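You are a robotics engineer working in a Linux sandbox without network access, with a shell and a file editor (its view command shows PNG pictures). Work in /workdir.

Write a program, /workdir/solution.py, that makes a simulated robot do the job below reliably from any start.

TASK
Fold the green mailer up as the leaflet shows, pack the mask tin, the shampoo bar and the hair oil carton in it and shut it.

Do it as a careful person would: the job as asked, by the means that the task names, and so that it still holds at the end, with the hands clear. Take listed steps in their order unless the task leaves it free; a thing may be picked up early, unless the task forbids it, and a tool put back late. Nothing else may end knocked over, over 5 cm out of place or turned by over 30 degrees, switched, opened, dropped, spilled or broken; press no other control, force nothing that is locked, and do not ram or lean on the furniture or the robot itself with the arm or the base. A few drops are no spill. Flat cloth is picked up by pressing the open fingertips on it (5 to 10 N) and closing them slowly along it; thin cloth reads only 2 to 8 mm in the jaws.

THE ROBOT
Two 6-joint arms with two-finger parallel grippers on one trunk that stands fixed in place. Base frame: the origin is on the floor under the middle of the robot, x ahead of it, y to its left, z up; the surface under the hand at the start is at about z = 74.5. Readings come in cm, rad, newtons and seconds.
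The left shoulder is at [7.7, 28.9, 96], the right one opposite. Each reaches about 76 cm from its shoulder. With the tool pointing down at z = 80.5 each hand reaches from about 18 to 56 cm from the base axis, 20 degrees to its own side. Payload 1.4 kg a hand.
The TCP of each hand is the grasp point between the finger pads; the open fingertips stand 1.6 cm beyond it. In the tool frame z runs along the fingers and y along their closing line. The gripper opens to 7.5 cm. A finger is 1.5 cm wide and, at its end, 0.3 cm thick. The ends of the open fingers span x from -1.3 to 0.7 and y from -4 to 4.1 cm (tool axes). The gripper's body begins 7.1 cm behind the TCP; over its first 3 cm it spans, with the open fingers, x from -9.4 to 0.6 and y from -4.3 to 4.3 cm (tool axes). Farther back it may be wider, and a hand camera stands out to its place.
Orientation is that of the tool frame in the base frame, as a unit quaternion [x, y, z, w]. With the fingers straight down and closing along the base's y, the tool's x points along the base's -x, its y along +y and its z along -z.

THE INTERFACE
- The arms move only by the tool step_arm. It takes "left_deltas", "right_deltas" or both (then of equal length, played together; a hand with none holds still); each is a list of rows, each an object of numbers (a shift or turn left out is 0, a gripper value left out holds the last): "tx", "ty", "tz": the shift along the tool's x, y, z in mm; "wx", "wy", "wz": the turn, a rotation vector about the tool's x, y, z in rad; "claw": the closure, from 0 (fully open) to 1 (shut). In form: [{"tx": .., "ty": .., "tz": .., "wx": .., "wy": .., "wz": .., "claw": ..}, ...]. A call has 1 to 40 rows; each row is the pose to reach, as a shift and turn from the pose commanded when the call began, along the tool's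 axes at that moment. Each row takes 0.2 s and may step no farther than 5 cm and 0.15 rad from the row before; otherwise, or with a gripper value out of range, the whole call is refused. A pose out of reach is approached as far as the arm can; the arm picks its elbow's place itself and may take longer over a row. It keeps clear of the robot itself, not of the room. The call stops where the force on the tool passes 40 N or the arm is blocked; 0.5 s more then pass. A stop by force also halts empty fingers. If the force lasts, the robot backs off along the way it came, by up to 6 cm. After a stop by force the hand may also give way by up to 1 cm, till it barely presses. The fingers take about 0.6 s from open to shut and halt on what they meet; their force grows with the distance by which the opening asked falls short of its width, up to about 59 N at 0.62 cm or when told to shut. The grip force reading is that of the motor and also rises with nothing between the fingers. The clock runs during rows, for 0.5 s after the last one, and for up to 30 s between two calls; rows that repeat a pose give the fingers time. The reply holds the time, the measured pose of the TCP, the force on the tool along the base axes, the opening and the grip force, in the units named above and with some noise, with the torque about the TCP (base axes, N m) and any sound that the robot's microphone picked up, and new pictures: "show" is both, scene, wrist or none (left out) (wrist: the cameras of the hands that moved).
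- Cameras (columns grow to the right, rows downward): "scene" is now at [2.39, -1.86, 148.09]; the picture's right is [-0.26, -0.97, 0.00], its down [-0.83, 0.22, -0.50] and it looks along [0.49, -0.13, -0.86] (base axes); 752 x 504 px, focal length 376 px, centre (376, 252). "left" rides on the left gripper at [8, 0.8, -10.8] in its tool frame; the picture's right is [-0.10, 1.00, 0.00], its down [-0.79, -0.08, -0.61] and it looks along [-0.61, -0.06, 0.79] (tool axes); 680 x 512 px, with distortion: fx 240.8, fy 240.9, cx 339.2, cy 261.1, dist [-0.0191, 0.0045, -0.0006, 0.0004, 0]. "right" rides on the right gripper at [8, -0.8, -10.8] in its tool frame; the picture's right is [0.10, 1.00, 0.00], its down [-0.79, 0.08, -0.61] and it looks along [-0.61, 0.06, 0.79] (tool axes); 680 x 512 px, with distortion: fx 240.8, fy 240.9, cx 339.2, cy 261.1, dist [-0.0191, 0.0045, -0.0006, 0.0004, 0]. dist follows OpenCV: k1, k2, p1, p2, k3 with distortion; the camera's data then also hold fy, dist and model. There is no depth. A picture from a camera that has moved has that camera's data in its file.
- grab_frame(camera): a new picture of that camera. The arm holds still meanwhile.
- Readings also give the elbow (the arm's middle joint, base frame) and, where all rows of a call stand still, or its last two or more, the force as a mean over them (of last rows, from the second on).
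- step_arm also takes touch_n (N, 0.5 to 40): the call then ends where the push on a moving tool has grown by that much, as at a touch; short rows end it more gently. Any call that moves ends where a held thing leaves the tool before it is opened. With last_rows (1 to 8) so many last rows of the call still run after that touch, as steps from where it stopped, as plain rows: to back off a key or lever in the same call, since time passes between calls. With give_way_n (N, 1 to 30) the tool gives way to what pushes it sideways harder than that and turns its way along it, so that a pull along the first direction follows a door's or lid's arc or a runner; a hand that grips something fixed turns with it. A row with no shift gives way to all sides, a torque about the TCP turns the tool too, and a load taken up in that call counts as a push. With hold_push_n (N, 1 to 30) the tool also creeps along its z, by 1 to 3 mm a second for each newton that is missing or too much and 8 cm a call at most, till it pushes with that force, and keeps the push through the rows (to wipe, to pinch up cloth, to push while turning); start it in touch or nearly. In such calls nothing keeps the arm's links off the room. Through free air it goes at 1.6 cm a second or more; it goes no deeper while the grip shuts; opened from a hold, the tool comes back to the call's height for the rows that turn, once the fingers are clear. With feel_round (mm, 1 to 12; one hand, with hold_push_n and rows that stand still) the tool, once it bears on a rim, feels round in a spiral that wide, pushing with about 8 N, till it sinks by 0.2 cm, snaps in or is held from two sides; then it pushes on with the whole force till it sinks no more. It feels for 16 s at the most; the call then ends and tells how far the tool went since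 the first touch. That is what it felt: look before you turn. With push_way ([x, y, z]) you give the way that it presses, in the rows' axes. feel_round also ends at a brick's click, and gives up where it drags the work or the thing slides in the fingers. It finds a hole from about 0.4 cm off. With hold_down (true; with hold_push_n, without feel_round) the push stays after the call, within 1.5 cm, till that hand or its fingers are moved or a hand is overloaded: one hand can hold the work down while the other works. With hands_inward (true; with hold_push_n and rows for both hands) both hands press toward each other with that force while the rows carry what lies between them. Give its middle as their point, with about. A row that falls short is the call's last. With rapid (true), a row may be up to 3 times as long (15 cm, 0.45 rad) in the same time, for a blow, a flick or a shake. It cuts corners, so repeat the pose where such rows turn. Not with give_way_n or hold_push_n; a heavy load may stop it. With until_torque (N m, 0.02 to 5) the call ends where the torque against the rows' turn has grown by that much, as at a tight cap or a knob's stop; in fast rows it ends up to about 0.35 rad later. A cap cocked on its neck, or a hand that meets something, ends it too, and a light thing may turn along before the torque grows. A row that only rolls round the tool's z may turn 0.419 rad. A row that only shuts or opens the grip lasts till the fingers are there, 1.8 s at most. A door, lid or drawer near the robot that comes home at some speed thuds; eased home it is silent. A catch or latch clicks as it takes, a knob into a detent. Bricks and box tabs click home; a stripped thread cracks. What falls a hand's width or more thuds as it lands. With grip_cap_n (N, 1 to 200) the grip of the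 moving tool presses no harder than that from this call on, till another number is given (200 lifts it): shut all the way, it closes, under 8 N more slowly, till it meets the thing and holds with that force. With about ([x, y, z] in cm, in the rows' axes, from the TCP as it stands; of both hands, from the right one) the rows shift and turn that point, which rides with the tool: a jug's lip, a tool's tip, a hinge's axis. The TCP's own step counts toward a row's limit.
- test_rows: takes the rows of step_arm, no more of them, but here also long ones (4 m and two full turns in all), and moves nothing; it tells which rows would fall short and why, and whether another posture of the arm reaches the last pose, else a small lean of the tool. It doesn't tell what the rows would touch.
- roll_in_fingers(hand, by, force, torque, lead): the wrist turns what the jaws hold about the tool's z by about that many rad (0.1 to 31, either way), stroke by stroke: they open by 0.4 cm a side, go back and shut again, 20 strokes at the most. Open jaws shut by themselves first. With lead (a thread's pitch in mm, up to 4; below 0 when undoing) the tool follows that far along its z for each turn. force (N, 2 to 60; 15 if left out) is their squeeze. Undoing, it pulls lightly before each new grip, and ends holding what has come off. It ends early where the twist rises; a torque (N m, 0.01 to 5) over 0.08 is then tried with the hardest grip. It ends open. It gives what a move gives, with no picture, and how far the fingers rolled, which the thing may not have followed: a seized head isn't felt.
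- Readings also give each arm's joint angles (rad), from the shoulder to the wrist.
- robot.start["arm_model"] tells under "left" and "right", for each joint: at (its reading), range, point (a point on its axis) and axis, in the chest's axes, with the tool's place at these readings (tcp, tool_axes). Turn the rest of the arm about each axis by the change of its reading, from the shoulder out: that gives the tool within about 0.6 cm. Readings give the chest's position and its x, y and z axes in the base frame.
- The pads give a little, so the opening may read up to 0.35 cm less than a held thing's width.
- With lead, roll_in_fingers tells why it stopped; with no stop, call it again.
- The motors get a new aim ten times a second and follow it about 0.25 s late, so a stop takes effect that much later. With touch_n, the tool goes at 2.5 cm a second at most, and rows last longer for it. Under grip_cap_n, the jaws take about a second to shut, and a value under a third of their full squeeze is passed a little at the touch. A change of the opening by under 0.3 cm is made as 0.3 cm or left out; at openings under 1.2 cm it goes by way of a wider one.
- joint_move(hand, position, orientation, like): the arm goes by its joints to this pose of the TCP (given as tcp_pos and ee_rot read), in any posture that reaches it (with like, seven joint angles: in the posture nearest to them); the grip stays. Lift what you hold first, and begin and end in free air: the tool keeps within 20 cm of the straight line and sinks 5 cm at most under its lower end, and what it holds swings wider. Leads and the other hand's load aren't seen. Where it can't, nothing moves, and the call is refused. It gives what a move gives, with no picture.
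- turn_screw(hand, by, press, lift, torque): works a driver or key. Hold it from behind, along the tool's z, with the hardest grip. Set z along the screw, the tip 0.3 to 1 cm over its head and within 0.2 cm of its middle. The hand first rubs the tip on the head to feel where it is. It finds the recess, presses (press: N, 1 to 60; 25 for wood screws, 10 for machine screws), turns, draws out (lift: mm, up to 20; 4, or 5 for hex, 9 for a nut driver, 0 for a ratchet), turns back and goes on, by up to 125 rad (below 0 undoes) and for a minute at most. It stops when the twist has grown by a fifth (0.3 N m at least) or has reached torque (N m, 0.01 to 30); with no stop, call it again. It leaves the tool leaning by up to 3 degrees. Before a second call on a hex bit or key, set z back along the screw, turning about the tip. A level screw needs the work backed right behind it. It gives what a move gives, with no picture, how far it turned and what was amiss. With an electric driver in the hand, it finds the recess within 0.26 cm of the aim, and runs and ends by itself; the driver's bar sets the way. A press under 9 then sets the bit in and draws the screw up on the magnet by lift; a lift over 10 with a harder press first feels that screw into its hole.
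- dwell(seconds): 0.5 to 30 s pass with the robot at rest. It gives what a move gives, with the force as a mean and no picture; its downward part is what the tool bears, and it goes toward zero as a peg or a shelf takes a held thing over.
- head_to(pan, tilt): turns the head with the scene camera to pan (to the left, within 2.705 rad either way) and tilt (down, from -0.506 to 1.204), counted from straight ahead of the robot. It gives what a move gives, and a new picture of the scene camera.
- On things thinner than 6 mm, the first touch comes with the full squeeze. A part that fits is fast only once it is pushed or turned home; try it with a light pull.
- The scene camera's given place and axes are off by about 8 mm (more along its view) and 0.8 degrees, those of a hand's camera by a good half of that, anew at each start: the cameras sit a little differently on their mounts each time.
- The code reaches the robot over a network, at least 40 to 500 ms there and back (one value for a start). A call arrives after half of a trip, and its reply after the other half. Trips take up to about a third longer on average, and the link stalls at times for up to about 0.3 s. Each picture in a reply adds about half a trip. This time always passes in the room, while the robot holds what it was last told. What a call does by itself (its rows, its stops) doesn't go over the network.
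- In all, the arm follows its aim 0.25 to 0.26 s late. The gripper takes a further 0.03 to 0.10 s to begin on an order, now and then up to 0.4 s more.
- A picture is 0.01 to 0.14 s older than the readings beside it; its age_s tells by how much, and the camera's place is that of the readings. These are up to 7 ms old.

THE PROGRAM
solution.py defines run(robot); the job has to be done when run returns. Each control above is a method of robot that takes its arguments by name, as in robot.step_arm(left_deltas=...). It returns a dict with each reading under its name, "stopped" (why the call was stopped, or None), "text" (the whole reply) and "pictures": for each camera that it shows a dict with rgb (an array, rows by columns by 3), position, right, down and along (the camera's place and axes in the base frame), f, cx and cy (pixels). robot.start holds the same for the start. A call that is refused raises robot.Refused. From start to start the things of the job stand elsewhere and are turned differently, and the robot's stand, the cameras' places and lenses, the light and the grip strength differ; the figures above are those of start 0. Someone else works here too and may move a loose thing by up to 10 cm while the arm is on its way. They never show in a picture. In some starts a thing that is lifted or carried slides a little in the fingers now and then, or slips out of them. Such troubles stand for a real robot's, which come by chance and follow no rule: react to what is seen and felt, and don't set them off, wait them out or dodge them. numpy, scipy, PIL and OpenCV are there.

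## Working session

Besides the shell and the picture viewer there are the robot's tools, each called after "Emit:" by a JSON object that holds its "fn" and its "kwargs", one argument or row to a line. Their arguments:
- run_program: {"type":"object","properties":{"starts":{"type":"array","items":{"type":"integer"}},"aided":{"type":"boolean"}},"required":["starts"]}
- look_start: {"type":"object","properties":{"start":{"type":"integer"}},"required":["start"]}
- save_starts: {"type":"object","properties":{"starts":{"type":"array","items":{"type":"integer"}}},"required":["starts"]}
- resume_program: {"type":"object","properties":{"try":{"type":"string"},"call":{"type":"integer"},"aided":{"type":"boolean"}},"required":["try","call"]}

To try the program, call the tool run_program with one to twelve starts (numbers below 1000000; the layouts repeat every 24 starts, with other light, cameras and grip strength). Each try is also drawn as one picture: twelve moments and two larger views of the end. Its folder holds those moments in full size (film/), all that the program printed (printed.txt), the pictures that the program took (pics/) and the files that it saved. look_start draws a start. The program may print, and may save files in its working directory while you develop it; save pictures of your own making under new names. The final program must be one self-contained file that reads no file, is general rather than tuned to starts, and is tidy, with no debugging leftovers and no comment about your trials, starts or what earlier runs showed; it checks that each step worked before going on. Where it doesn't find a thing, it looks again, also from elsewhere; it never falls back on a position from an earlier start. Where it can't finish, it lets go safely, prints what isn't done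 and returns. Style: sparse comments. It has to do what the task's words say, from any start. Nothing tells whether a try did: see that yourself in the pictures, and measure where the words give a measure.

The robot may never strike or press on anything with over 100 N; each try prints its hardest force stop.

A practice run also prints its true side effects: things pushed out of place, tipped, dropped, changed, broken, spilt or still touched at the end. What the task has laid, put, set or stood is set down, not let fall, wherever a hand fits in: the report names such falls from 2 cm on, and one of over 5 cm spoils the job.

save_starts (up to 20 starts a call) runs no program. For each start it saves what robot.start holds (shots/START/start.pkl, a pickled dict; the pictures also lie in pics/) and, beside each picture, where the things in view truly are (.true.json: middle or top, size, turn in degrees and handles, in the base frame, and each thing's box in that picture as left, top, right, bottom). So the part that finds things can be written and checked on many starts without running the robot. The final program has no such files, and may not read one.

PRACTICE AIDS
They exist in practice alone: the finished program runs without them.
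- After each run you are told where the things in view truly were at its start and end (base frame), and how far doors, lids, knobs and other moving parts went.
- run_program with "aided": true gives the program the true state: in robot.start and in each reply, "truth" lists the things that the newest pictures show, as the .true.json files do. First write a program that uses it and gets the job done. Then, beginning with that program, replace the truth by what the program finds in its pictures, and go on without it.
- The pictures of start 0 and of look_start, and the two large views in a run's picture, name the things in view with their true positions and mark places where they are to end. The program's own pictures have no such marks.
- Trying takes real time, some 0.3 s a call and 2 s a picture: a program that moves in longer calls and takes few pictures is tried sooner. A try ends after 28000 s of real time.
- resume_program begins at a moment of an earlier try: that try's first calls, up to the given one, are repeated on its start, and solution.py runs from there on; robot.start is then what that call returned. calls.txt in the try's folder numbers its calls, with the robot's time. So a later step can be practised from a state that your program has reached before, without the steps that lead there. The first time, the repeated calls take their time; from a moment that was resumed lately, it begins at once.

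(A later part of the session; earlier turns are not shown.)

```bash
cd /workdir; cat dev/c_arms.py dev/d_calib.py
```

```text
# ---------------------------------------------------------------- moving

def tool(tip, z, x, finger=0.0):
    """The tool pose with fingers along z and camera toward x that puts a fingertip (at y = finger) on a point."""
    z = unit(z)
    x = unit(x - z * np.dot(x, z))
    R = np.column_stack([x, np.cross(z, x), z])
    return pose(tip - R @ [0, finger, TIP], R)


def lever(hand, q, point):
    """Joint torques (N m) for each newton of a force at a point given in tool axes."""
    T, p, axes = chain(hand, q)
    return np.cross(axes, apply(T, point) - p) / 100


class Aim:
    """A true tool pose, with the opening and the force that the tool is to exert at a point of its own."""

    def __init__(self, T, width=None, push=(0, 0, 0), point=(0, 0, TIP)):
        self.T, self.width, self.push, self.point = T, width, np.array(push, float), np.array(point, float)

    def toward(self, other, s):
        width = self.width if other.width is None else self.width + s * (other.width - self.width)
        return Aim(blend(self.T, other.T, s), width, self.push + s * (other.push - self.push), other.point if other.push.any() else self.point)

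    def but(self, **changes):
        return Aim(**{**vars(self), **changes})


def parked(hand):
    return Aim(pose([30, 34 * SIDE[hand], 95], DOWN))


class Arm:
    """One arm: what was asked of it, and the soft joints between an order and the true pose."""

    def __init__(self, hand, reply):
        self.hand, self.cal, self.reply = hand, Calibration(hand), reply
        self.sent = read_pose(reply, hand)
        self.slack, self.trim = np.zeros(6), np.zeros(6)
        self.aim = Aim(self.at(), 7.5)

    def read(self):
        return joints(self.hand, read_pose(self.reply, self.hand))[0]

    def strain(self):
        return STIFFNESS * (self.read() - joints(self.hand, self.sent)[0] + self.slack + self.trim)

    def true_joints(self):
        q = self.read()
        return q + self.cal.slip(weight_torques(self.hand, q) + self.strain(), self.slack)

    def at(self):
        return self.cal.stand() @ chain(self.hand, self.true_joints())[0]

    def solve(self, T):
        return joints(self.hand, inv(self.cal.stand()) @ T)

    def width(self):
        return self.reply[self.hand + '_width']

    def exerts(self):
        weigh = 1 / (STIFFNESS * FRICTION)
        return np.linalg.lstsq(lever(self.hand, self.read(), self.aim.point) * weigh[:, None], -self.strain() * weigh, rcond=None)[0]

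    def motors(self, aim):
        q, room = self.solve(aim.T)
        load = -lever(self.hand, q, aim.point) @ aim.push
        return q - self.cal.slip(weight_torques(self.hand, q) + load, self.slack) - load / STIFFNESS, room

    def room(self, aim):
        q, room = self.motors(aim)
        return room if room < 0 else min(room, joints(self.hand, chain(self.hand, q)[0])[1])

    def way(self, aims, step):
        rows, last = [], self.aim
        for aim in aims:
            aim = aim if isinstance(aim, Aim) else Aim(aim)
            d, a = gap(*(chain(self.hand, self.motors(x)[0])[0] for x in (last, aim)))
            squeeze = 0 if aim.width is None else abs(aim.width - last.width)
            n = int(np.ceil(max(d / step, a / min(6.5, 4 * step), squeeze / (2 * step), 1)))
            rows += [last.toward(aim, (k + 1) / n) for k in range(n)]
            last = rows[-1]
        return rows

    def rows(self, aims):
        """The rows of one call that lead through the aims."""
        start, before, out = inv(self.sent), self.solve(self.aim.T)[0], []
        for self.aim in aims:
            q = self.solve(self.aim.T)[0]
            self.slack = np.clip(self.slack + 2 * (q - before), -FRICTION, FRICTION)
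            self.trim = self.trim * np.exp(-np.abs(q - before).max() / 0.3)
            self.sent, before = chain(self.hand, self.motors(self.aim)[0] + self.slack + self.trim)[0], q
            D = start @ self.sent
            values = np.r_[D[:3, 3] * 10, rotvec(D[:3, :3]), np.clip(1 - self.aim.width / 7.5, 0, 1)]
            out.append(dict(zip(('tx', 'ty', 'tz', 'wx', 'wy', 'wz', 'claw'), values.tolist())))
        return out


class Rig:
    """The robot, moved and read in true base coordinates."""

    def __init__(self, robot):
        self.robot, self.arm = robot, {h: Arm(h, robot.start) for h in HANDS}
        self.scene_seat, self.carrying, self.clicks = np.eye(4), False, 0
        self.note(robot.start)

    def note(self, reply):
        self.reply = self.arm['left'].reply = self.arm['right'].reply = reply
        self.clicks += str(reply.get('heard')).count('click')

    def look(self, camera):
        view = View(self.robot.grab_frame(camera=camera)['pictures'][camera])
        if camera == 'scene':
            view.T = view.given @ self.scene_seat
        else:
            arm = self.arm[camera]
            view.read, view.slack = read_pose(self.reply, camera), arm.slack
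            view.T = arm.at() @ inv(view.read) @ view.given @ arm.cal.seat()
        return view

    def clear(self, hand, aims, floor=-np.inf):
        """Whether a way is within reach and keeps off the other arm, the robot's top plate and a floor level."""
        arm, other = self.arm[hand], self.arm[OTHER[hand]]
        rest = capsules(other.hand, other.aim.T, other.aim.width)
        for row in arm.way(aims, 4):
            parts = capsules(hand, row.T, row.width)
            if arm.room(row) < 0.02 or arm_gap(parts, rest) < 1.5 or slab_gap(parts) < 2 or lowest(parts) < floor:
                return False
        return True

    def route(self, hand, goal, points):
        """Aims that lead to a goal around the given points, the other arm, the table and the robot's top plate."""
        arm, other = self.arm[hand], self.arm[OTHER[hand]]
        rest, width = capsules(other.hand, other.aim.T, other.aim.width), arm.aim.width
        stand, rng = arm.cal.stand(), np.random.default_rng(0)

        def gaps(q):
            T = stand @ chain(hand, q)[0]
            parts, tip = capsules(hand, T, width), apply(T, [0, 0, TIP])
            bounds = min(tip[2] - TABLE, lowest(parts) + 0.3 - TABLE, slab_gap(parts) - 0.5, 43 - abs(tip[1]))
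            return T, np.array([point_gaps(T, width, parts, points).min(), arm_gap(parts, rest), bounds, 40 * arm.solve(T)[1] - 2])
        ends = [arm.solve(T)[0] for T in (arm.aim.T, goal.T)]
        funnels = [gaps(q) for q in ends]
        if arm.room(goal) < -0.01:
            raise Trouble(f'a place is out of the {hand} arm\'s reach')

        def free(p, q):
            for s in rng.permutation(np.linspace(0, 1, int(np.abs((q - p) * [50, 50, 40, 28, 22, 10]).max() / 1.5) + 3)[1:]):
                T, now = gaps(p + s * (q - p))
                if (now < np.min([np.minimum(at - 0.15 + 0.25 * gap(T, E)[0], 2) for E, at in funnels], axis=0)).any():
                    return False
            return True

        def ends_tree(q):
            T = stand @ chain(hand, q)[0]
            exits = [arm.solve(shifted(T, d))[0] for d in (-7 * T[:3, 2], 7 * EZ, 14 * EZ)]
            return [[q]] + [[q, p] for p in exits if free(q, p)]
        path = ends if free(*ends) else None
        trees = [] if path else [ends_tree(q) for q in ends]
        for k in range(0 if path else 1500):
            middle = ends[0] + rng.random() * (ends[1] - ends[0]) + rng.normal(size=6) * min(0.5, 0.15 + k / 400)
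            links = [min(tree, key=lambda way: np.abs(way[-1] - middle).sum()) for tree in trees]
            reached = [free(way[-1], middle) for way in links]
            if all(reached):
                path = links[0] + [middle] + links[1][::-1]
                break
            for tree, way, joined in zip(trees, links, reached):
                tree += [way + [middle]] * joined
        if not path:
            raise Trouble(f'there is no free way for the {hand} hand')
        for _ in range(40 if len(path) > 2 else 0):
            (i, u), (j, v) = (divmod(s, 1) for s in np.sort(rng.uniform(0, len(path) - 1, 2)))
            p, q = (path[int(n)] + w * (path[int(n) + 1] - path[int(n)]) for n, w in ((i, u), (j, v)))
            if i < j and free(p, q):
                path = path[:int(i) + 1] + [p, q] + path[int(j) + 1:]
        line = np.vstack([np.linspace(p, q, 12)[1:] for p, q in zip(path, path[1:])])
        aims, last = [], arm.aim.T
        for T, ahead in zip(*(stand @ chain(hand, part)[0] for part in (line[:-1], line[1:]))):
            if np.max(np.array(gap(last, ahead)) / [3.5, 6]) > 1:
                aims.append(Aim(T))
                last = T
        return aims + [goal.but(width=None)]

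    def travel(self, hand, goal, points):
        return self.go(hand, *self.route(hand, goal, points), goal, step=4)

    def park(self, *hands):
        self.move(4, **{h: parked(h).but(width=7.5) for h in hands})

    def move(self, step=2.5, grip=None, **aims):
        """Takes one or both arms through their aims; False if the robot stopped short."""
        ways = {h: self.arm[h].way(a if isinstance(a, list) else [a], step) for h, a in aims.items()}
        for hand, way in ways.items():
            if min(map(self.arm[hand].room, way)) < -0.01:
                raise Trouble(f'a move is out of the {hand} arm\'s reach')
        while ways:
            count, start = min(40, max(map(len, ways.values()))), {h: self.arm[h].aim for h in HANDS}
            parts = {h: (way + way[-1:] * count)[:count] for h, way in ways.items()}
            rows = {h + '_deltas': self.arm[h].rows(part) for h, part in parts.items()}
            self.note(self.robot.step_arm(**rows, **({'grip_cap_n': grip} if grip else {})))
            why = self.reply['stopped'] or 'out of reach' * ('out of reach' in self.reply['text'])
            if not why:
                ways = {h: way[count:] for h, way in ways.items() if way[count:]}
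                continue
            log('STOP', self.reply['t'], why)
            for arm in self.arm.values():
                arm.sent = read_pose(self.reply, arm.hand)
                arm.aim = Aim(arm.at(), arm.aim.width)
            if 'left the tool' not in why or self.carrying:
                return False
            done = int(re.search(r'row (\d+)', why)[1]) - 1
            left = {h: ways[h][min(done, len(ways[h]) - 1):] if h in ways else [start[h]] for h in HANDS}
            ways = {h: self.arm[h].way(way[:1], step) + way[1:] for h, way in left.items()}
        return True

    def go(self, hand, *aims, step=2.5, grip=None):
        return self.move(step, grip, **{hand: list(aims)})

    def settle(self, *hands, within=0.08):
        """Works off what the joints' friction has left of the way, in free air."""
        for _ in range(3):
            off = [h for h in hands if np.linalg.norm(apply(self.arm[h].at(), [0, 0, TIP]) - apply(self.arm[h].aim.T, [0, 0, TIP])) > within]
            if not off:
                return
            for h in off:
                arm = self.arm[h]
                miss = np.clip(arm.solve(arm.aim.T)[0] - arm.true_joints(), -0.02, 0.02)
                arm.trim += 0.8 * miss
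                arm.slack = np.clip(arm.slack + 2 * miss, -FRICTION, FRICTION)
            self.move(**{h: self.arm[h].aim for h in off})


# ---------------------------------------------------------------- calibration on the flat blank

def lying(x, y, yaw, z=0.0):
    return pose([x, y, TABLE + HALF_BOARD + z], rot(EZ, yaw))


def solve_calibration(cals, sightings, fingers, M):
    """Fits both arms and the blank's place to the hand cameras' sightings of the blank and of their own fingers."""
    data = {}
    for hand in HANDS:
        rows = []
        for view, C, H in sightings[hand]:
            q = joints(hand, view.read)[0]
            spread = np.linalg.inv(H) * 0.4 ** 2 + np.diag([0.05] * 3 + [0.09] * 3) ** 2
            rows.append((q, weight_torques(hand, q), view.slack, inv(view.read) @ view.given, C, np.linalg.inv(np.linalg.cholesky(spread))))
        data[hand] = [np.array(column) for column in zip(*rows)]

    def misses(x):
        cals['left'].x, cals['right'].x = x[:24], x[24:48]
        out = [(x[:48] - np.tile(Calibration.PRIOR, 2)) / np.tile(Calibration.SPREAD, 2)]
        for hand, cal in cals.items():
            q, torques, slack, mount, C, weigh = data[hand]
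            tips, pixels = fingers[hand]
            E = C @ inv(lying(*x[48:])) @ cal.stand() @ chain(hand, q + cal.slip(torques, slack))[0] @ mount @ cal.seat()
            out.append((weigh @ np.c_[E[:, :3, 3], np.degrees(rotvec(E[:, :3, :3]))][..., None]).ravel())
            out.append((sightings[hand][0][0].pixels(apply(inv(mount[0] @ cal.seat()), tips)) - pixels).ravel() / 0.5)
        return np.concatenate(out)

    x = np.r_[cals['left'].x, cals['right'].x, M[:2, 3], heading(M)]
    for k in range(12):
        r = misses(x)
        J = np.array([(misses(x + 1e-5 * e) - r) / 1e-5 for e in np.eye(len(x))]).T
        w = (1 + (r / (30 if k < 3 else 2.5)) ** 2) ** -0.5
        x = x - np.linalg.lstsq(J * w[:, None], r * w, rcond=None)[0]
    return lying(*x[48:]), np.median(np.abs(misses(x)[48:]))


def finger_ends(width):
    return np.array([[0.58, -width / 2 - 0.18, 1.58], [0.58, width / 2 + 0.18, 1.58]])


def fingertip_pixels(light, guess):
    """The end of each dark finger near its guessed pixel, in a picture of brightness."""
    found = []
    for u, v in np.round(guess).astype(int):
        patch = cv2.resize(light[v - 30:v + 40, u - 35:u + 35].astype(np.float32), None, fx=6, fy=6, interpolation=cv2.INTER_CUBIC)
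        dark, bright = np.percentile(patch, 5), np.median(patch[:120])
        for _ in range(2):
            _, labels = cv2.connectedComponents((patch < (dark + bright) / 2).astype(np.uint8))
            rows, cols = np.nonzero(labels == np.bincount(labels[-1], labels[-1] > 0).argmax())
            top, col = rows.min(), cols[rows < rows.min() + 9].mean()
            bright = np.median(patch[max(0, top - 30):max(1, top - 10), max(0, int(col) - 20):int(col) + 20])
        found.append([u - 35 + (col + 0.5) / 6 - 0.5, v - 30 + top / 6 - 0.5])
    return np.array(found)


def viewpoints(rig, hand, M):
    """Varied poses above the blank from which the hand's camera sees much of it."""
    s, arm, rng = SIDE[hand], rig.arm[hand], np.random.default_rng(0)
    view = rig.look(hand)
    mount, outline = inv(arm.at()) @ view.T, apply(M, blank_outline()[0])
    for k in range(3000):
        if k % 3:
            R = rot(EZ, -s * rng.uniform(-40, 120)) @ rot(EY, rng.uniform(-45, 25)) @ rot(EX, rng.uniform(-40, 40)) @ DOWN
        else:
            R = rot(EX, -s * rng.uniform(30, 55)) @ rot(EZ, -s * rng.uniform(-90, 110)) @ DOWN
        T = pose([rng.uniform(32, 52), s * rng.uniform(-12, 24), rng.uniform(82, 90)], R)
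        P = apply(inv(T @ mount), outline)
        uv = view.pixels(P)
        seen = (P[:, 2] > 4) & (np.linalg.norm(P, axis=1) < 38) & (uv > 15).all(1) & (uv < [665, 330]).all(1)
        if seen.mean() > 0.4 and arm.room(Aim(T)) > 0.1 and gap(T, arm.aim.T)[1] > 25 and rig.clear(hand, [T], floor=TABLE + 4.5):
            yield T


def calibrate(rig, M, count=14):
    """Calibrates both arms on the flat blank, which lies near M, and returns its pose."""
    sightings, fingers = {h: [] for h in HANDS}, {}
    for hand in HANDS:
        for _, T in zip(range(3 * count), viewpoints(rig, hand, M)):
            arrived = rig.go(hand, Aim(T, 7.5), step=4)
            view = rig.look(hand)
            fit = fit_blank(view, M)
            if arrived and fit:
                sightings[hand].append((view, *fit))
            if len(sightings[hand]) == count:
                break
        rig.park(hand)
        if len(sightings[hand]) < count // 2:
            raise Trouble('the hand cameras do not see the mailer')
        view, tips = sightings[hand][0][0], finger_ends(rig.arm[hand].width())
        light = np.percentile([seen[0].rgb.max(2) for seen in sightings[hand]], 75, axis=0)
        fingers[hand] = tips, fingertip_pixels(light, view.pixels(apply(inv(view.given) @ view.read, tips)))
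    M, miss = solve_calibration({h: rig.arm[h].cal for h in HANDS}, sightings, fingers, M)
    log('calibration', M[:2, 3], heading(M), miss, [len(v) for v in sightings.values()], *['\n%s' % rig.arm[h].cal.x for h in HANDS])
    for arm in rig.arm.values():
        arm.aim = Aim(arm.at(), arm.aim.width)
    return M
```

```bash
cd /workdir; cat dev/e_fold.py
```

```text
# ---------------------------------------------------------------- folding

def leaning(M, tip, away, tilt, camera, width=0.0, finger=0, push=(0, 0, 0), turn=0):
    """An aim given in the mailer's frame, the hand leaning toward `away`; finger +1 (-1) sets the
    fingertip on that (the other) side on the point."""
    spin = rot(EZ, turn)
    z, camera = spin @ -(unit(away) * sind(tilt) + EZ * cosd(tilt)), spin @ camera
    y = finger * width / 2 * np.sign(np.cross(z, camera) @ away)
    return Aim(M @ tool(np.array(tip, float), z, camera, y), width, M[:3, :3] @ np.array(push, float), (0, y, TIP))


class Swing:
    """The places that a panel passes as it turns about its crease, from along `out` toward `up`."""

    def __init__(self, hinge, out, up=EZ):
        self.hinge, self.out, self.up = np.array(hinge, float), out, up

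    def normal(self, angle):
        return self.up * cosd(angle) - self.out * sind(angle)

    def at(self, angle, radius, behind=0.0):
        return self.hinge + radius * (self.out * cosd(angle) + self.up * sind(angle)) - behind * self.normal(angle)


def crosswise(M):
    """With the lid to one side: the way to the robot in the mailer's frame, and the hands at front and lid."""
    return (-EX, 'right', 'left') if M[0, 0] > 0 else (EX, 'left', 'right')


def press_down(rig, hand, aim, push):
    rig.go(hand, aim.but(T=shifted(aim.T, 7 * EZ)), aim.but(T=shifted(aim.T, 0.8 * EZ)))
    return rig.move(0.7, **{hand: [aim, aim.but(push=push)]})


def lift_off(rig, hand, height=8):
    aim = rig.arm[hand].aim.but(push=(0, 0, 0))
    rig.go(hand, aim, aim.but(T=shifted(aim.T, height * EZ)))


def start_front_wall(rig, M):
    """Butts the flat front wall's edge hard enough to carry it up by friction, so that it stays a little raised."""
    near, hand, holder = crosswise(M)
    wall = Swing((0, -5.65, 0) - 3 * near, -EY)

    def finger(tip, push=(0, 0, 0)):
        return leaning(M, tip, -EY, 10, near, 1.5, 1, push, turn=-20 * near[0])
    start, edge = wall.at(0, 7.05), wall.at(0, 6.05)
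    rig.go(hand, finger(start + 8 * EZ), finger(start + 0.7 * EZ))
    press_down(rig, holder, leaning(M, (0, 3, 0.3) - 3 * near, EY, 36, near), M[:3, :3] @ (0, -6, -19))
    rig.go(hand, finger(start), finger(start, (0, 0, -5)), finger(edge, (0, 4, -5)), finger(edge, (0, 14, -5)), step=0.7)
    rig.go(hand, finger(edge, (0, 14, 0)), *[finger(wall.at(a, 6.05), (0, 14, 0.5 - a / 20)) for a in (12, 22, 34)], step=0.7)
    report(rig, hand, 'flick', M)
    rig.go(hand, finger(wall.at(34, 6.5)), finger(wall.at(28, 9)))


def raise_front_wall(rig, M):
    """Runs an open finger under the raised edge and lifts the wall half way."""
    near, hand, holder = crosswise(M)
    wall = Swing((0, -5.65, 0) - 3 * near, -EY)

    def finger(tip, push=(0, 0, 0)):
        return leaning(M, tip, -EY, 35, near, 2.5, 1, push)
    rig.move(**{hand: finger(wall.at(6, 7.5)), holder: rig.arm[holder].aim.but(push=M[:3, :3] @ (0, -3, -18))})
    rig.go(hand, finger(wall.at(1, 7.3), (0, 0, -1.5)), finger(wall.at(1, 5.8), (0, 2, -1.5)), finger(wall.at(5, 4.6), (0, 4, 0)),
           *[finger(wall.at(a, 5, 0.15), 4.5 * wall.normal(a)) for a in (20, 40, 60, 75, 88)], step=0.7)
    report(rig, hand, 'raise', M)
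    rig.go(hand, finger(wall.at(60, 5, 0.15)), finger(wall.at(35, 8.5)), finger(wall.at(60, 12)), step=1.5)
    lift_off(rig, holder)


def fold_back_wall(rig, M, front, top=162):
    """Tips the blank by its front wall to get a hand under the lid, then holds the base and folds the back wall over."""
    near, holder, hand = crosswise(M)
    wall, lever_ = Swing((0, 5.65, 0), EY), Swing((0, -5.65, 0) - 2.5 * near, -EY)

    def wedge(tip, tilt=60, push=(0, 0, 0)):
        return leaning(M, tip, EY, tilt, near, push=push)

    def presser(angle, behind=-0.3, push=(0, 0, 0)):
        return leaning(M, lever_.at(angle, 4.8, behind), -EY, 10, near, push=push)
    rig.move(**{hand: [wedge((0, 20, 10), 45), wedge((0, 30.5, 6)), wedge((0, 30.5, 1))], holder: presser(front + 25, -3)})
    rig.go(holder, presser(front + 10), *[presser(a, push=(0, 0, -2)) for a in np.linspace(front, 0, 4)], presser(0, push=(0, 0, -8)), step=1)
    truth(rig, 'tipped')
    rig.go(hand, wedge((0, 17, 1)), step=1.5)
    rig.go(holder, presser(0), presser(front / 2), presser(front + 15), presser(front + 25, -3), step=1.2)
    truth(rig, 'resting')
    hold = leaning(M, (0, -1.5, 0.3), -EY, 52, near)
    rig.go(holder, hold.but(T=shifted(hold.T, 4 * EZ)))
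    rig.go(holder, hold, hold.but(push=M[:3, :3] @ (0, 3, -18)), step=0.8)
    truth(rig, 'held')

    def finger(a, force, along=0):
        return wedge(wall.at(a, 5.2, 0.45), np.interp(a, [60, 120], [60, 35]), force * wall.normal(a + along))
    rig.go(hand, wedge((0, 11.5, 1)), *[finger(a, 1.5 + a / 30) for a in np.linspace(30, 122, 8)], finger(132, 8.5, 30), step=1)
    rig.go(holder, hold, hold.but(T=shifted(hold.T, -3 * hold.T[:3, 2])), leaning(M, (0, -21, 13), -EY, 52, near), step=2)
    report(rig, hand, 'alone', M); truth(rig, 'alone')
    for a in np.linspace(132, top, 4)[1:]:
        rig.go(hand, finger(a, 9, max(0, 162 - a)), step=0.5)
        report(rig, hand, 'more', M); truth(rig, 'more')
    rig.note(rig.robot.dwell(seconds=8))
    report(rig, hand, 'back', M); truth(rig, 'over')
    rig.go(hand, *[finger(a, max(0, (a - 100) / 9), max(0, 162 - a)) for a in np.linspace(top, 80, 7)], wedge((0, 16, 5), 55), wedge((0, 24, 10), 45), step=1)


def pinching(box, x, slant, camera, width=0.0, push=(0, 0, 0), radius=2.6):
    """An aim with the fingers on both sides of the front wall, the hand slanting along it toward +x."""
    tip, up = box.point('front', x, -5.65 - radius), box.frames()['front'][:3, :3] @ -EY
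    T = tool(tip, -(up * cosd(slant) + EX * sind(slant)), camera * EX)
    return Aim(box.M @ T, width, box.M[:3, :3] @ np.array(push, float))


def stand_front_wall(rig, box, top=104):
    """Takes the half-raised front wall between the fingers and rolls it up about its crease."""
    near, hand, _ = crosswise(box.M)
    low = max(box.angle['front'], 42)

    def grip(angle, width=0.0, push=0, radius=2.6):
        return pinching(box.folded({'front': angle}), 3 * near[0], 0, near[0], width, (0, 0, -push), radius)
    rig.travel(hand, grip(low, 4, radius=8.5), box.cloud())
    rig.go(hand, grip(low, 4), step=1.5)
    rig.go(hand, grip(low + 8, 2, 1), grip(low + 14, 0, 4), step=0.6)
    report(rig, hand, 'pinched', box.M); truth(rig, 'pinched')
    rig.go(hand, *[grip(a, 0, 7) for a in np.linspace(low + 14, top, 6)], step=1)
    rig.note(rig.robot.dwell(seconds=6))
    report(rig, hand, 'rolled', box.M); truth(rig, 'rolled')
    rig.go(hand, *[grip(a, 0, 3) for a in np.linspace(top, 62, 5)], grip(62, 3), grip(62, 3, radius=9), step=1.2)


def take_front_wall(rig, hand, box, x, slant, camera, push=0):
    rig.travel(hand, pinching(box, x, slant, camera, 2.4, radius=8.5), box.cloud())
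    rig.go(hand, pinching(box, x, slant, camera, 2.4), step=1.5)
    rig.go(hand, pinching(box, x, slant, camera), pinching(box, x, slant, camera, push=(0, 0, -push)), step=0.7)


def leave_front_wall(rig, hand, box, x, slant, camera):
    rig.go(hand, pinching(box, x, slant, camera), pinching(box, x, slant, camera, 2.4), step=0.7)
    rig.go(hand, pinching(box, x, slant, camera, 2.4, radius=9), step=1.5)


def shift_mailer(rig, box, goal):
    """Slides the mailer by its front wall as far toward a pose as one grip allows."""
    stages, best = [Mailer(blend(box.M, goal, s), box.angle) for s in np.linspace(0, 1, 13)], (1, 0)
    for hand, slant, camera in product(HANDS, (0, -30, 30), (1, -1)):
        grip, arm, rooms = (3 * np.sign(slant or SIDE[hand]), slant, camera), rig.arm[hand], []
        for stage in stages:
            aim = pinching(stage, *grip)
            parts, room = capsules(hand, aim.T, 2.4), min(arm.room(aim), arm.room(pinching(stage, *grip, radius=9)))
            if room < 0.12 or slab_gap(parts) < 3 or point_gaps(aim.T, 2.4, parts, stage.cloud(['lid', 'tuck', ('wing', 1), ('wing', -1)])).min() < 2:
                break
            rooms.append(room)
        if (len(rooms), min(rooms, default=0)) > best[:2]:
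            best = len(rooms), min(rooms), hand, grip
    if best[0] < 2:
        raise Trouble('no hand can move the mailer')
    count, _, hand, grip = best
    log('shift', best)
    take_front_wall(rig, hand, box, *grip)
    rig.go(hand, *[pinching(stage, *grip) for stage in stages[:count]], step=1.2)
    leave_front_wall(rig, hand, stages[count - 1], *grip)
    rig.travel(hand, parked(hand), stages[count - 1].cloud())
    return stages[count - 1]


def slanted(s, azimuth, tilt, roll):
    """A hand's orientation at the mailer's end s: leaning out (azimuth 0) or to the front (90),
    with the camera below it (roll 0) or round to the side."""
    away = np.array([s * cosd(azimuth), -sind(azimuth), 0])
    z = -(away * sind(tilt) + EZ * cosd(tilt))
    return tool(np.zeros(3), z, rot(z, s * roll) @ (away * cosd(tilt) - EZ * sind(tilt)))[:3, :3]


def touching(box, name, spot, R, force=0.0, off=0.0, width=0.0, finger=0):
    """An aim that brings a fingertip of the hand, oriented R, as near to a spot on a panel's outer face as it can come."""
    frame, point = box.frames()[name], (0, finger * (width / 2 + 0.1), TIP)
    normal, cover = frame[:3, 2], apply(frame, COVER[name])
    T = pose(apply(frame, (*spot, -0.4)) - R @ point, R)
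    while gripper_gaps(T, width, cover).min() < HALF_BOARD:
        T = shifted(T, -0.05 * normal)
    return Aim(box.M @ shifted(T, -off * normal), width, box.M[:3, :3] @ normal * force, point)


def end_hand(s):
    """With the front wall toward the robot: the hand at the mailer's end s."""
    return 'right' if s > 0 else 'left'


def hold_front_wall(rig, box, s, angle=86, push=10):
    """The hand at end s takes the front wall and holds it upright."""
    grip = 5 * s, 38 * s, s
    take_front_wall(rig, end_hand(s), box, *grip, push=3)
    stages = [box.folded({'front': a}) for a in np.linspace(box.angle['front'], angle, 4)]
    rig.go(end_hand(s), *[pinching(stage, *grip, push=(0, 0, -push)) for stage in stages], step=1)
    return stages[-1]


def release_front_wall(rig, box, s, angle):
    grip = 5 * s, 38 * s, s
    stages = [box.folded({'front': a}) for a in np.linspace(box.angle['front'], angle, 4)]
    rig.go(end_hand(s), *[pinching(stage, *grip, push=(0, 0, -3)) for stage in stages], step=1)
    leave_front_wall(rig, end_hand(s), stages[-1], *grip)
    return stages[-1]


def fold_ear(rig, box, name, top=150):
    (kind, s), hand = name, end_hand(name[1])

    def finger(a, force=0, off=0):
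        R = slanted(s, np.interp(a, [0, 120], [0, 45]), 55, 90) if kind == 'back ear' else slanted(s, np.interp(a, [0, 60], [20, 0]), 47, 0)
        return touching(box.folded({name: a}), name, (13.9 * s, 8.8 if kind == 'back ear' else -8.8), R, force, off)
    start = finger(box.angle[name], off=1)
    rig.travel(hand, start, box.cloud())
    rig.go(hand, *[finger(a, 1.5 + a / 100) for a in np.linspace(box.angle[name], top, 11)], step=1)
    rig.note(rig.robot.dwell(seconds=5))
    report(rig, hand, 'ear', box.M); truth(rig, 'over', hand)
    rig.go(hand, *[finger(a) for a in np.linspace(top, 68, 6)], finger(68, off=1.5), step=1.5)
    return box.folded({name: 84})


def side_hand(s, out, forward):
    """A hand's orientation at the end s, closing across the side wall and leaning outward and to the front."""
    return rot(EX, forward) @ rot(EY, s * out) @ np.column_stack([-EY, -EX, -EZ])


def side_stage(box, s, outer, upper):
    return box.folded({('outer', s): outer, ('top', s): upper, ('inner', s): upper})


def side_finger(box, s, outer, upper, force=0.0, off=0.0, y=-0.5):
    """The leading finger on the inner wall at a stage of rolling the side over."""
    turned = outer + 2 * upper
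    R = side_hand(s, np.interp(turned, [30, 110, 180], [58, 32, 0]), np.interp(turned, [20, 100], [0, 40]))
    width = np.interp(turned, [110, 170], [0, 7.3])
    stage = side_stage(box, s, outer, upper)
    if turned > 180:
        width = np.clip(9.82 + 0.15 - s * stage.point(('inner', s), 21.7 * s, y, -0.4)[0] + np.interp(turned, [180, 220], [1.5, 0.25]), 0, 7.3)
    return touching(stage, ('inner', s), (21.7 * s, y), R, force, off, width, s)


def along_fingers(box, tip, R, width=0.0, back=0.0, push=(0, 0, 0)):
    return Aim(box.M @ pose(np.array(tip) - (TIP + back) * R[:, 2], R), width, box.M[:3, :3] @ np.array(push, float))


def clamp_walls(rig, box, s):
    """Stands the front and back wall upright and leaves the hand at the other end clamping both ears there."""
    hand, holder = end_hand(s), end_hand(-s)

    def on_ear(a, width=0.0, back=0.0):
        tip = box.folded({'back': a}).point(('back ear', s), 12.4 * s, 9)
        return along_fingers(box, tip, rot(EX, a - 90) @ side_hand(s, 0, 38), width, back)

    def on_ears(width=0.0, back=0.0):
        return along_fingers(box, (-9.5 * s, 0.6, 1.0), side_hand(s, 0, 36), width, back)
    start = box.angle['back']
    rig.travel(hand, on_ear(start, 3, 6), box.cloud())
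    rig.go(hand, on_ear(start, 3), on_ear(start), step=1)
    rig.go(hand, *[on_ear(a) for a in np.linspace(start, 92, 5)], step=0.7)
    report(rig, hand, 'back', box.M); truth(rig, 'up', hand)
    box = box.folded({'back': 90})
    rig.travel(holder, on_ears(3.4, 8), box.cloud())
    rig.go(holder, on_ears(3.4), step=1.2)
    rig.settle(holder)
    rig.go(holder, on_ears(), step=0.7, grip=6)
    report(rig, holder, 'ears', box.M); truth(rig, 'ears', holder)
    rig.go(hand, on_ear(92, 3), on_ear(92, 3, 7), step=1.2)
    truth(rig, 'let go', holder)
    box = hold_front_wall(rig, box, s, 96, 6)
    report(rig, hand, 'front', box.M); truth(rig, 'front', holder)
    rig.go(holder, on_ears(), grip=200)
    box = release_front_wall(rig, box, s, 90)
    report(rig, holder, 'clamped', box.M); truth(rig, 'clamped', holder)
    return box


def roll_side(rig, box, s):
    hand, holder = end_hand(s), end_hand(-s)
    hold, edge = rig.arm[holder].aim, np.array([-9.82 * s, 0, -HALF_BOARD])
    tipped = box.M @ pose(edge, rot(EY, -4 * s)) @ pose(-edge) @ inv(box.M)

    def wedge(x, z):
        return Aim(box.M @ pose(np.array([x * s, -0.5, z]) - TIP * side_hand(s, 58, 0)[:, 2], side_hand(s, 58, 0)), 0)
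    rig.travel(hand, wedge(25, 1.5), box.cloud())
    rig.move(1, **{hand: wedge(24.5, 0.5), holder: hold.but(T=tipped @ hold.T, push=(0, 0, 0))})
    truth(rig, 'rolled', hand)
    rig.go(hand, wedge(21.8, 0.6), side_finger(box, s, 11, 6), step=1)
    rig.go(holder, hold.but(T=inv(tipped) @ hold.T, push=(0, 0, -8)), step=0.5)
    rig.go(hand, *[side_finger(box, s, a, 12, 1.6) for a in np.linspace(20, 90, 8)], step=1)
    report(rig, hand, 'outer', box.M); truth(rig, 'outer', hand)
    rig.go(holder, hold.but(push=(0, 0, -8)), step=0.5)
    rig.go(hand, *[side_finger(box, s, 90, b, np.interp(b, [20, 55, 75], [3, 3.5, 1])) for b in (20, 28, 36, 45, 52, 60, 66, 72, 78)], step=0.7)
    report(rig, hand, 'upper', box.M); truth(rig, 'upper', hand)


def lock_side(rig, box, s):
    """Leans the gripper's heel on the rolled wall and squeezes it until both tabs click into their slots."""
    hand, R, heel = end_hand(s), side_hand(s, 0, 46), np.array([0.6, 0, -7.1])

    def pressing(z, width, force=0, y=-3.6):
        x = 9.3 - 0.3 * max(0, width - 1.3)
        return Aim(box.M @ pose(np.array([x * s, y, z]) - R @ heel, R), width, (0, 0, -force), heel)
    before = rig.clicks
    rig.go(hand, pressing(8, 3.2, y=-5), pressing(8, 3.2), pressing(7.1, 3.2), pressing(7, 3.2, 8), step=0.7)
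    for force in (12, 16, 20, 22, 22, 22):
        rig.go(hand, pressing(6.9, 0, force), step=0.4)
        rig.go(hand, pressing(6.9, 1.3, force), step=0.4)
        report(rig, hand, force, box.M); truth(rig, 'lock', hand)
        if rig.clicks >= before + 2:
            break
    rig.go(hand, pressing(7, 2.2), pressing(7.6, 2.2), step=0.7)
    return rig.clicks >= before + 2


def on_side(box, s, width=0.0, back=0.0, push=0):
    """An aim with the fingers on both sides of the wall at the end s."""
    return along_fingers(box, (9.5 * s, 0.6, 1.0), side_hand(s, 0, 36), width, back, (0, 0, -push))
```

```bash
cd /workdir; cat dev/f_items.py dev/g_lid.py dev/x_dev.py dev/e1.py dev/off.py; cat dev/b_view.py
```

```text
# ---------------------------------------------------------------- the three things

class Thing:
    """A thing to pack. Its frame: origin in the middle of its underside, x the way that the fingers close on it."""

    def __init__(self, name, size, slot, is_round=False):
        self.name, self.size, self.round, self.T = name, np.array(size), is_round, None
        self.slot = pose((slot, 0.4, HALF_BOARD))

    def turns(self):
        return [pose((0, 0, 0), rot(EZ, a)) for a in range(0, 360, 15 if self.round else 180)]

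    def outline(self):
        w, d, _ = self.size / 2
        if self.round:
            return np.array([(w * cosd(a), w * sind(a), 0) for a in range(0, 360, 20)])
        return np.array([(w, -d, 0), (w, d, 0), (-w, d, 0), (-w, -d, 0)])

    def cloud(self, T=None):
        rim = along_outline(self.outline(), 0.9)[0]
        return apply(self.T if T is None else T, np.r_[rim + 0.8 * EZ, rim + self.size[2] * EZ, rim / 2 + self.size[2] * EZ])

    def grip(self, lean, skew=0):
        R = rot(EZ, skew) @ rot(EX, lean) @ np.column_stack([EY, EX, -EZ])
        return pose((self.size[2] - 0.75) * EZ - (TIP - 0.55) * R[:, 2], R)


def new_things():
    return [Thing('mask tin', (5.5, 5.5, 2.4), -3.0, True), Thing('shampoo bar', (4.0, 5.6, 2.0), 3.75), Thing('hair oil carton', (2.4, 7.2, 2.2), 0.3)]


def grip_room(rig, hand, T, width, points, rise):
    """The smallest margin, in reach or in distance, of a hand that comes down from above."""
    margins = []
    for height in (0, rise / 2, rise):
        E = shifted(T, height * EZ)
        parts = capsules(hand, E, width)
        margins += [10 * rig.arm[hand].room(Aim(E)) - 0.7, slab_gap(parts) - 2, point_gaps(E, width, parts, points).min() + 0.3]
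    return min(margins)


def choose_grip(rig, thing, goals, points, skews=(0,)):
    """The hand, its grip and the poses to take the thing at and to set it in, for the first goal that allows one."""
    for goal in goals:
        best = (0, None)
        for hand, lean, skew in product(HANDS, (0, -12, 12, -22, 22, -32, 30, -44), skews):
            G, ends = thing.grip(lean, skew), []
            for T, width, turns in ((thing.T, 7.5, thing.turns()), (goal, thing.size[0] + 0.5, thing.turns()[::12 if thing.round else 1])):
                ways = [T @ turn for turn in turns if rig.arm[hand].room(Aim(T @ turn @ G)) > 0.07]
                ends.append(max(((grip_room(rig, hand, E @ G, width, points, 8), k) for k, E in enumerate(ways)), default=(-1, 0)) + (ways,))
            score = min(ends[0][0], 1) * min(ends[1][0], 1) * (1 - abs(lean) / 80 - abs(skew) / 150) * (min(ends[0][0], ends[1][0]) > 0)
            if score > best[0]:
                best = score, (hand, G, *(ways[k] for _, k, ways in ends))
        if best[1]:
            return best[1]
    return None


def carry(rig, thing, hand, G, start, goal, points, height):
    """Takes the thing up, carries it at a height and sets it down."""
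    shut, free = thing.size[0], thing.size[0] + 0.5
    rig.travel(hand, Aim(shifted(start @ G, 5 * EZ), 7.5), np.r_[points, thing.cloud()])
    rig.go(hand, Aim(shifted(start @ G, 1.5 * EZ)))
    rig.settle(hand)
    rig.go(hand, Aim(start @ G), step=1)
    rig.go(hand, Aim(start @ G, 0), grip=18)
    report(rig, hand, 'taken')
    up, over = shifted(start, height * EZ), shifted(goal, (start[2, 3] + height - goal[2, 3]) * EZ)
    rig.go(hand, Aim(up @ G), step=1.5)
    report(rig, hand, 'up')
    rig.travel(hand, Aim(over @ G), points)
    rig.settle(hand)
    rig.go(hand, Aim(shifted(goal, 0.6 * EZ) @ G), step=1.2)
    rig.settle(hand)
    report(rig, hand, 'over')
    rig.go(hand, Aim(goal @ G, push=(0, 0, -2)), step=0.4)
    report(rig, hand, 'down')
    rig.go(hand, Aim(goal @ G, free), step=4)
    report(rig, hand, 'open')
    rig.go(hand, Aim(over @ G), step=1)
    thing.T = goal


def spread_things(rig, hand, box, carton, points):
    """Opens the fingers between the tin and the bar, which slides them apart to leave room for the carton."""
    T = box.M @ shifted(carton.slot @ pose((0, 0, 0), rot(EZ, 180)) @ carton.grip(-32), -0.5 * EZ)
    rig.travel(hand, Aim(shifted(T, 7 * EZ), 0), points)
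    rig.go(hand, Aim(shifted(T, 2.2 * EZ)), step=1.5)
    rig.settle(hand)
    rig.go(hand, Aim(T), step=1)
    rig.go(hand, Aim(T, 3.8), step=0.3)
    rig.go(hand, Aim(T, 2), Aim(shifted(T, 7 * EZ)), step=1.2)


# ---------------------------------------------------------------- the lid

def on_tuck(box, s, slant, camera, width=0.0, back=0.0):
    z = -(EY * cosd(slant) + s * EX * sind(slant))
    T = tool(np.array([5.5 * s, 26, 0]) - back * z, z, camera * s * np.cross(EZ, z))
    return Aim(box.M @ box.frames()['tuck'] @ T, width)


def wing_finger(box, s, a, slant, camera, force=0.0, off=0.0):
    """The leading finger on a wing, while the other one passes behind the lid."""
    z = -(EY * cosd(slant) + s * EX * sind(slant))
    R = box.frames()['lid'][:3, :3] @ tool(np.zeros(3), z, camera * s * np.cross(EZ, z))[:3, :3]
    radius = np.interp(a, [90, 150], [4.2, 3.4])
    width = np.interp(a, [20, 70, 110, 140], [0, 1.8, 1.5, 0.2]) + radius * sind(a) * np.interp(a, [20, 70], [0, 1])
    finger = np.sign(R[:, 1] @ box.normal('lid'))
    return touching(box.folded({('wing', s): a}), ('wing', s), ((8.7 + radius) * s, 17.6), R, force, off, width, finger)

import pickle
np.set_printoptions(precision=2, suppress=True, linewidth=200)
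LOG = open('log.txt', 'w')
def log(*a):
    print(*a, file=LOG, flush=True)

_note = Rig.note
def noting(self, reply):
    _note(self, reply)
    for k, v in reply.items():
        if not re.match(r'(left|right)_|(left|right) joints|chest|head pan|t$|text|stopped|pictures|truth|arm_model|taken|stops so far', k): log('EXTRA', reply['t'], k, v)
Rig.note = noting

def report(A, hand, tag='', M=np.eye(4)):
    arm = A.arm[hand]
    D, C = inv(M) @ arm.at(), inv(M) @ arm.aim.T
    p = apply(C, arm.aim.point)
    log(tag, hand[0], 't', A.reply['t'], 'aim', p, 'err', apply(D, arm.aim.point) - p, 'rot', np.degrees(rotvec(D[:3, :3] @ C[:3, :3].T)).round(1),
        'F', (arm.exerts() @ M[:3, :3]).round(1), 'w', arm.width(), A.reply[hand + '_grasp_force'], A.reply['stopped'] or '', '')

def short(n):
    return ''.join(w[0] for w in n.split()[2:]).upper() if n != 'green mailer lid' else 'lid'

SEEN = [None]
def truth(A, tag='', cam='scene'):
    r = A.robot.grab_frame(camera=cam)
    T = r.get('truth') or []
    m = [t for t in T if t['name'] == 'green mailer']
    d = {short(t['name']): round(t['now']) for t in T if 'now' in t}
    p = [(*t['centre'], t['yaw'], t['tilt']) for t in m]
    if p == SEEN[0]: p = []
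    elif p: SEEN[0] = p
    log('   ', tag, *p, ' '.join(f'{k}={v}' for k, v in sorted(d.items()) if v))
    return d

NCALL = [0]
def save(A, name, **more):
    arms = {h: dict(x=a.cal.x, sent=a.sent, slack=a.slack, trim=a.trim, aim=vars(a.aim)) for h, a in A.arm.items()}
    pickle.dump(dict(arms=arms, seat=A.scene_seat, t=A.reply['t'], **more), open(name + '.pkl', 'wb'))
    log('saved', name, 't', A.reply['t'])

def load(A, path):
    d = pickle.load(open('/workdir/runs/' + path + '.pkl', 'rb'))
    for h, a in A.arm.items():
        if 'arms' in d:
            s = d['arms'][h]
            a.cal.x, a.sent, a.slack, a.trim, a.aim = s['x'], s['sent'], s['slack'], s['trim'], Aim(**s['aim'])
        else:
            a.cal.x, a.sent = d['cal'][h], d['sent'][h]
            a.aim = Aim(a.at(), a.width())
    A.scene_seat = d['seat']
    return d

def lean(az, tilt):
    return rot(EZ, az) @ np.array([np.sin(np.radians(tilt)), 0, -np.cos(np.radians(tilt))])


def true_pose(A):
    r = A.robot.grab_frame(camera='scene')
    t = [t for t in r['truth'] if t['name'] == 'green mailer'][0]
    return lying(*t['centre'][:2], t['yaw'])

def snap(A, *cams):
    for c in cams: A.robot.grab_frame(camera=c)



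NAMES = dict(FW='front', BW='back', lid='lid', TF='tuck')
for c, s in (('L', -1), ('R', 1)):
    NAMES.update({c + 'OW': ('outer', s), c + 'WT': ('top', s), c + 'IW': ('inner', s), c + 'FE': ('front ear', s), c + 'BE': ('back ear', s), c + 'LW': ('wing', s)})

def true_box(A, G, box=None, tag='', cam='scene'):
    r = A.robot.grab_frame(camera=cam)
    T = r.get('truth') or []
    d = {short(t['name']): t['now'] for t in T if 'now' in t}
    m = [t for t in T if t['name'] == 'green mailer']
    log('   ', tag, *[(*t['centre'], t['yaw'], t['tilt']) for t in m], ' '.join(f'{k}={round(v)}' for k, v in sorted(d.items()) if round(v)))
    M = G @ lying(*m[0]['centre'][:2], m[0]['yaw']) if m else box.M
    return Mailer(M, {**(box.angle if box else {}), **{NAMES[k]: v for k, v in d.items()}})

def gaps(A, hand, aim, box, skip=()):
    w = aim.width if aim.width is not None else A.arm[hand].aim.width
    parts = capsules(hand, aim.T, w)
    g = {n: point_gaps(aim.T, w, parts, box.cloud([n])).min() for n in PANELS if n not in skip}
    o = A.arm[OTHER[hand]]
    near = ' '.join(f"{n if isinstance(n, str) else n[0] + '+-'[n[1] < 0]}={v:.1f}" for n, v in sorted(g.items(), key=lambda e: e[1])[:3])
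    return f'room {A.arm[hand].room(aim):.2f} slab {slab_gap(parts):.1f} low {lowest(parts) - TABLE:.1f} arm {arm_gap(parts, capsules(o.hand, o.aim.T, o.aim.width)):.1f} | {near}'

def true_things(A, G, things, cam='scene', M=None):
    T = {t['name']: t for t in A.robot.grab_frame(camera=cam).get('truth') or []}
    for th in things:
        if th.name in T:
            t = T[th.name]
            th.T = G @ pose([*t['centre'][:2], t['centre'][2] - th.size[2] / 2], rot(EZ, t['yaw']))
            if 'green mailer' in T:
                m = T['green mailer']; E = inv(lying(*m['centre'][:2], m['yaw'])) @ inv(G) @ th.T
                log('    ', th.name, E[:3, 3], round(heading(E)), t['tilt'])


def run(robot):
    import time
    A = Rig(robot)
    d = load(A, '046_start6/tray'); G = d['G']
    box = Mailer(d['M'], d['angle'])
    things = new_things()
    true_things(A, G, things)
    for th in things:
        pts = np.vstack([box.cloud([n for n in PANELS if n != 'base'])] + [o.cloud() for o in things if o is not th])
        t0 = time.time()
        if th is things[2]:
            spread_things(A, 'left', box, th, pts); A.travel('left', parked('left'), pts)
            true_things(A, G, things[:2]); box = true_box(A, G, box)
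            pts = np.vstack([box.cloud([n for n in PANELS if n != 'base'])])
        plan = choose_grip(A, th, [box.M @ th.slot], pts)
        if not plan:
            stage = [lying(42, 28, a, -0.15) for a in (0, 30, -30)]
            plan = choose_grip(A, th, stage, pts, (0, 35, -35))
            log('stage', plan[0], time.time() - t0)
            carry(A, th, *plan, pts, 4)
            true_things(A, G, [th])
            plan = choose_grip(A, th, [box.M @ th.slot], pts)
        log(th.name, plan[0], np.degrees(np.arccos(-plan[1][2, 2])), time.time() - t0)
        carry(A, th, *plan, pts, 8)
        A.travel(plan[0], parked(plan[0]), pts)
        true_things(A, G, [th])
        box = true_box(A, G, box)
    save(A, 'packed', G=G, M=box.M, angle=box.angle)
# offline stand-in: a rig with nominal arms, no robot
import os, time
exec(open('/workdir/dev/lib.py').read())
os.chdir('/workdir/tmp'); exec(open('/workdir/dev/x_dev.py').read()); log = print
class Fake:
    start = pickle.load(open('/workdir/shots/6/start.pkl', 'rb'))
A = Rig(Fake)
def put(hand, aim): A.arm[hand].aim = aim
for h in HANDS: put(h, Aim(pose([30, 34 * SIDE[h], 95], DOWN), 7.5))


# ---------------------------------------------------------------- pictures

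class View:
    """A picture with its camera: T takes camera axes (right, down, along) into the base frame."""

    def __init__(self, pic):
        self.rgb = np.asarray(pic['rgb'])
        U, _, V = np.linalg.svd(np.column_stack([pic['right'], pic['down'], pic['along']]))
        self.T = self.given = pose(pic['position'], U @ V)
        self.f = np.array([pic['f'], pic.get('fy', pic['f'])])
        self.c = np.array([pic['cx'], pic['cy']])
        self.dist = np.array(pic.get('dist', np.zeros(5)), float)
        im = self.rgb.astype(np.float32)
        self.green = im[..., 1] - im[..., 0]
        self.tint = self.green / (im.sum(2) + 30)

    def pixels(self, P):
        z = np.maximum(P[..., 2], 1e-3)
        x, y = np.clip(P[..., 0] / z, -2.2, 2.2), np.clip(P[..., 1] / z, -2.2, 2.2)
        k1, k2, p1, p2, k3 = self.dist
        r2 = x * x + y * y
        g = 1 + r2 * (k1 + r2 * (k2 + r2 * k3))
        return np.stack([x * g + 2 * p1 * x * y + p2 * (r2 + 2 * x * x),
                         y * g + p1 * (r2 + 2 * y * y) + 2 * p2 * x * y], -1) * self.f + self.c

    def project(self, pts):
        return self.pixels(apply(inv(self.T), pts))

    def rays(self, uv):
        K = np.array([[self.f[0], 0, self.c[0]], [0, self.f[1], self.c[1]], [0, 0, 1]])
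        xy = cv2.undistortPoints(np.asarray(uv, float).reshape(-1, 1, 2), K, self.dist).reshape(-1, 2)
        return np.c_[xy, np.ones(len(xy))] @ self.T[:3, :3].T

    def on_level(self, uv, z):
        d = self.rays(uv)
        return self.T[:3, 3] + d * ((z - self.T[2, 3]) / d[:, 2:])

    def sample(self, image, pts):
        uv = self.project(pts).astype(np.float32)
        return cv2.remap(image, uv[..., 0], uv[..., 1], cv2.INTER_LINEAR)


# ---------------------------------------------------------------- the flat blank

RIGHT_HALF = [
    [(1.2, -11.95), (9.3, -11.95)], [(9.8, -11.68), (12.14, -11.68), (14.77, -10.2), (14.77, -6.5)],
    [(14.9, -5.82), (16.0, -5.82)], [(16.9, -5.39), (23, -5.1), (23, -4.2)], [(23, -1.8), (23, 1.8)],
    [(23, 4.2), (23, 5.1), (16.9, 5.39)], [(16, 5.82), (14.9, 5.82)],
    [(14.77, 6.5), (14.77, 10.2), (12.14, 11.68), (10.3, 11.68)],
    [(10, 12.55), (11, 13.11), (12, 13.99), (13, 15.18), (14.14, 16.91), (14.14, 20.46), (9, 22.28)],
    [(8.28, 23.3), (8.28, 26.47), (8.11, 27.33), (7.62, 28.06), (6.89, 28.55), (6.03, 28.72), (0, 28.72)]]
SILHOUETTE = np.vstack([np.vstack(RIGHT_HALF), np.vstack(RIGHT_HALF)[::-1] * [-1, 1]])


def blank_outline():
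    pts, ways = [], []
    for run in RIGHT_HALF:
        for a, b in zip(np.array(run), np.array(run[1:])):
            n = int(np.ceil(np.linalg.norm(b - a) / 0.3))
            pts += list(a + (np.arange(n)[:, None] + 0.5) / n * (b - a))
            ways += [unit([(b - a)[1], (a - b)[0]])] * n
    pts, ways = np.c_[pts, np.full(len(pts), HALF_BOARD)], np.c_[ways, np.zeros(len(ways))]
    return np.r_[pts, pts * [-1, 1, 1]], np.r_[ways, ways * [-1, 1, 1]]


def outline_hits(view, C, reach):
    """Where green turns to wood across the outline, for the mailer at C in camera axes."""
    P, N = blank_outline()
    uv = view.pixels(apply(C, P))
    t = view.pixels(apply(C, P + 0.05 * np.cross(EZ, N))) - uv
    n = t[:, ::-1] * [1, -1] / (np.linalg.norm(t, axis=1, keepdims=True) + 1e-9)
    n *= np.sign(((view.pixels(apply(C, P + 0.05 * N)) - uv) * n).sum(1, keepdims=True))
    s = np.arange(-reach - 4, reach + 4.01, 0.5)
    Q = (uv[:, None] + s[None, :, None] * n[:, None]).T[::-1]
    green, tint = (map_coordinates(im, Q, order=1, cval=np.nan).T for im in (view.green, view.tint))
    drop = -gaussian_filter1d(np.nan_to_num(green), 1.5, axis=1, order=1)
    score = np.zeros_like(drop)
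    score[:, 8:-8] = (tint[:, :-16] > 0.06) & (tint[:, 16:] < -0.025)
    score *= drop * (1 - 0.5 * np.abs(s) / (reach + 4))
    i, k = np.arange(len(P)), np.clip(score.argmax(1), 1, len(s) - 2)
    a, b, c = drop[i, k - 1], drop[i, k], drop[i, k + 1]
    off = s[k] + 0.5 * np.clip(0.5 * (a - c) / (a - 2 * b + c - 1e-9), -1, 1)
    good = (score[i, k] > 1.2) & (apply(C, P)[:, 2] > 2)
    return P[good], (uv + off[:, None] * n)[good], n[good]


def fit_blank(view, M, reaches=(40, 25, 15, 8, 5, 3, 3)):
    """The flat blank's pose in camera axes, refined from M, and that fit's information matrix; or None."""
    C = inv(view.T) @ M
    for reach in reaches:
        P, hits, n = outline_hits(view, C, reach)
        if len(P) < 80:
            return None
        for _ in range(3):
            def misses(x):
                return ((view.pixels(apply(small(x) @ C, P)) - hits) * n).sum(1)
            r = misses(np.zeros(6))
            J = np.array([(misses(1e-4 * e) - r) / 1e-4 for e in np.eye(6)]).T
            w = 1 / (1 + (r / max(0.6, reach / 4)) ** 2)
            H = J.T @ (J * w[:, None])
            C = small(-np.linalg.solve(H + np.diag([1, 1, 1, 0.12, 0.12, 0.12]) * (reach / 3) ** 2, J.T @ (w * r))) @ C
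    return (C, H) if np.mean(np.abs(r) < 0.7) > 0.8 else None


def search_blank(view):
    """The flat blank's rough pose, from its silhouette at any heading; or None."""
    cell = 0.5
    ys, xs = np.meshgrid(np.arange(-75, 75, cell), np.arange(-15, 110, cell))
    tint = view.sample(view.tint, np.stack([xs, ys, np.full_like(xs, TABLE)], -1))
    votes = (tint > 0.06).astype(np.float32) - (tint < -0.04)
    half, best = 62, (0, None)
    for yaw in range(0, 360, 3):
        shape = np.zeros((2 * half + 1, 2 * half + 1), np.uint8)
        corners = SILHOUETTE @ rot(EZ, yaw)[:2, :2].T / cell + half
        cv2.fillPoly(shape, [np.round(corners[:, ::-1] * 16).astype(np.int32)], 1, shift=4)
        _, score, _, (j, i) = cv2.minMaxLoc(cv2.matchTemplate(votes, shape.astype(np.float32), cv2.TM_CCORR))
        if score / shape.sum() > best[0]:
            spot = [xs[i + half, j + half], ys[i + half, j + half], TABLE + HALF_BOARD]
            best = score / shape.sum(), pose(spot, rot(EZ, yaw))
    return best[1] if best[0] > 0.6 else None
```

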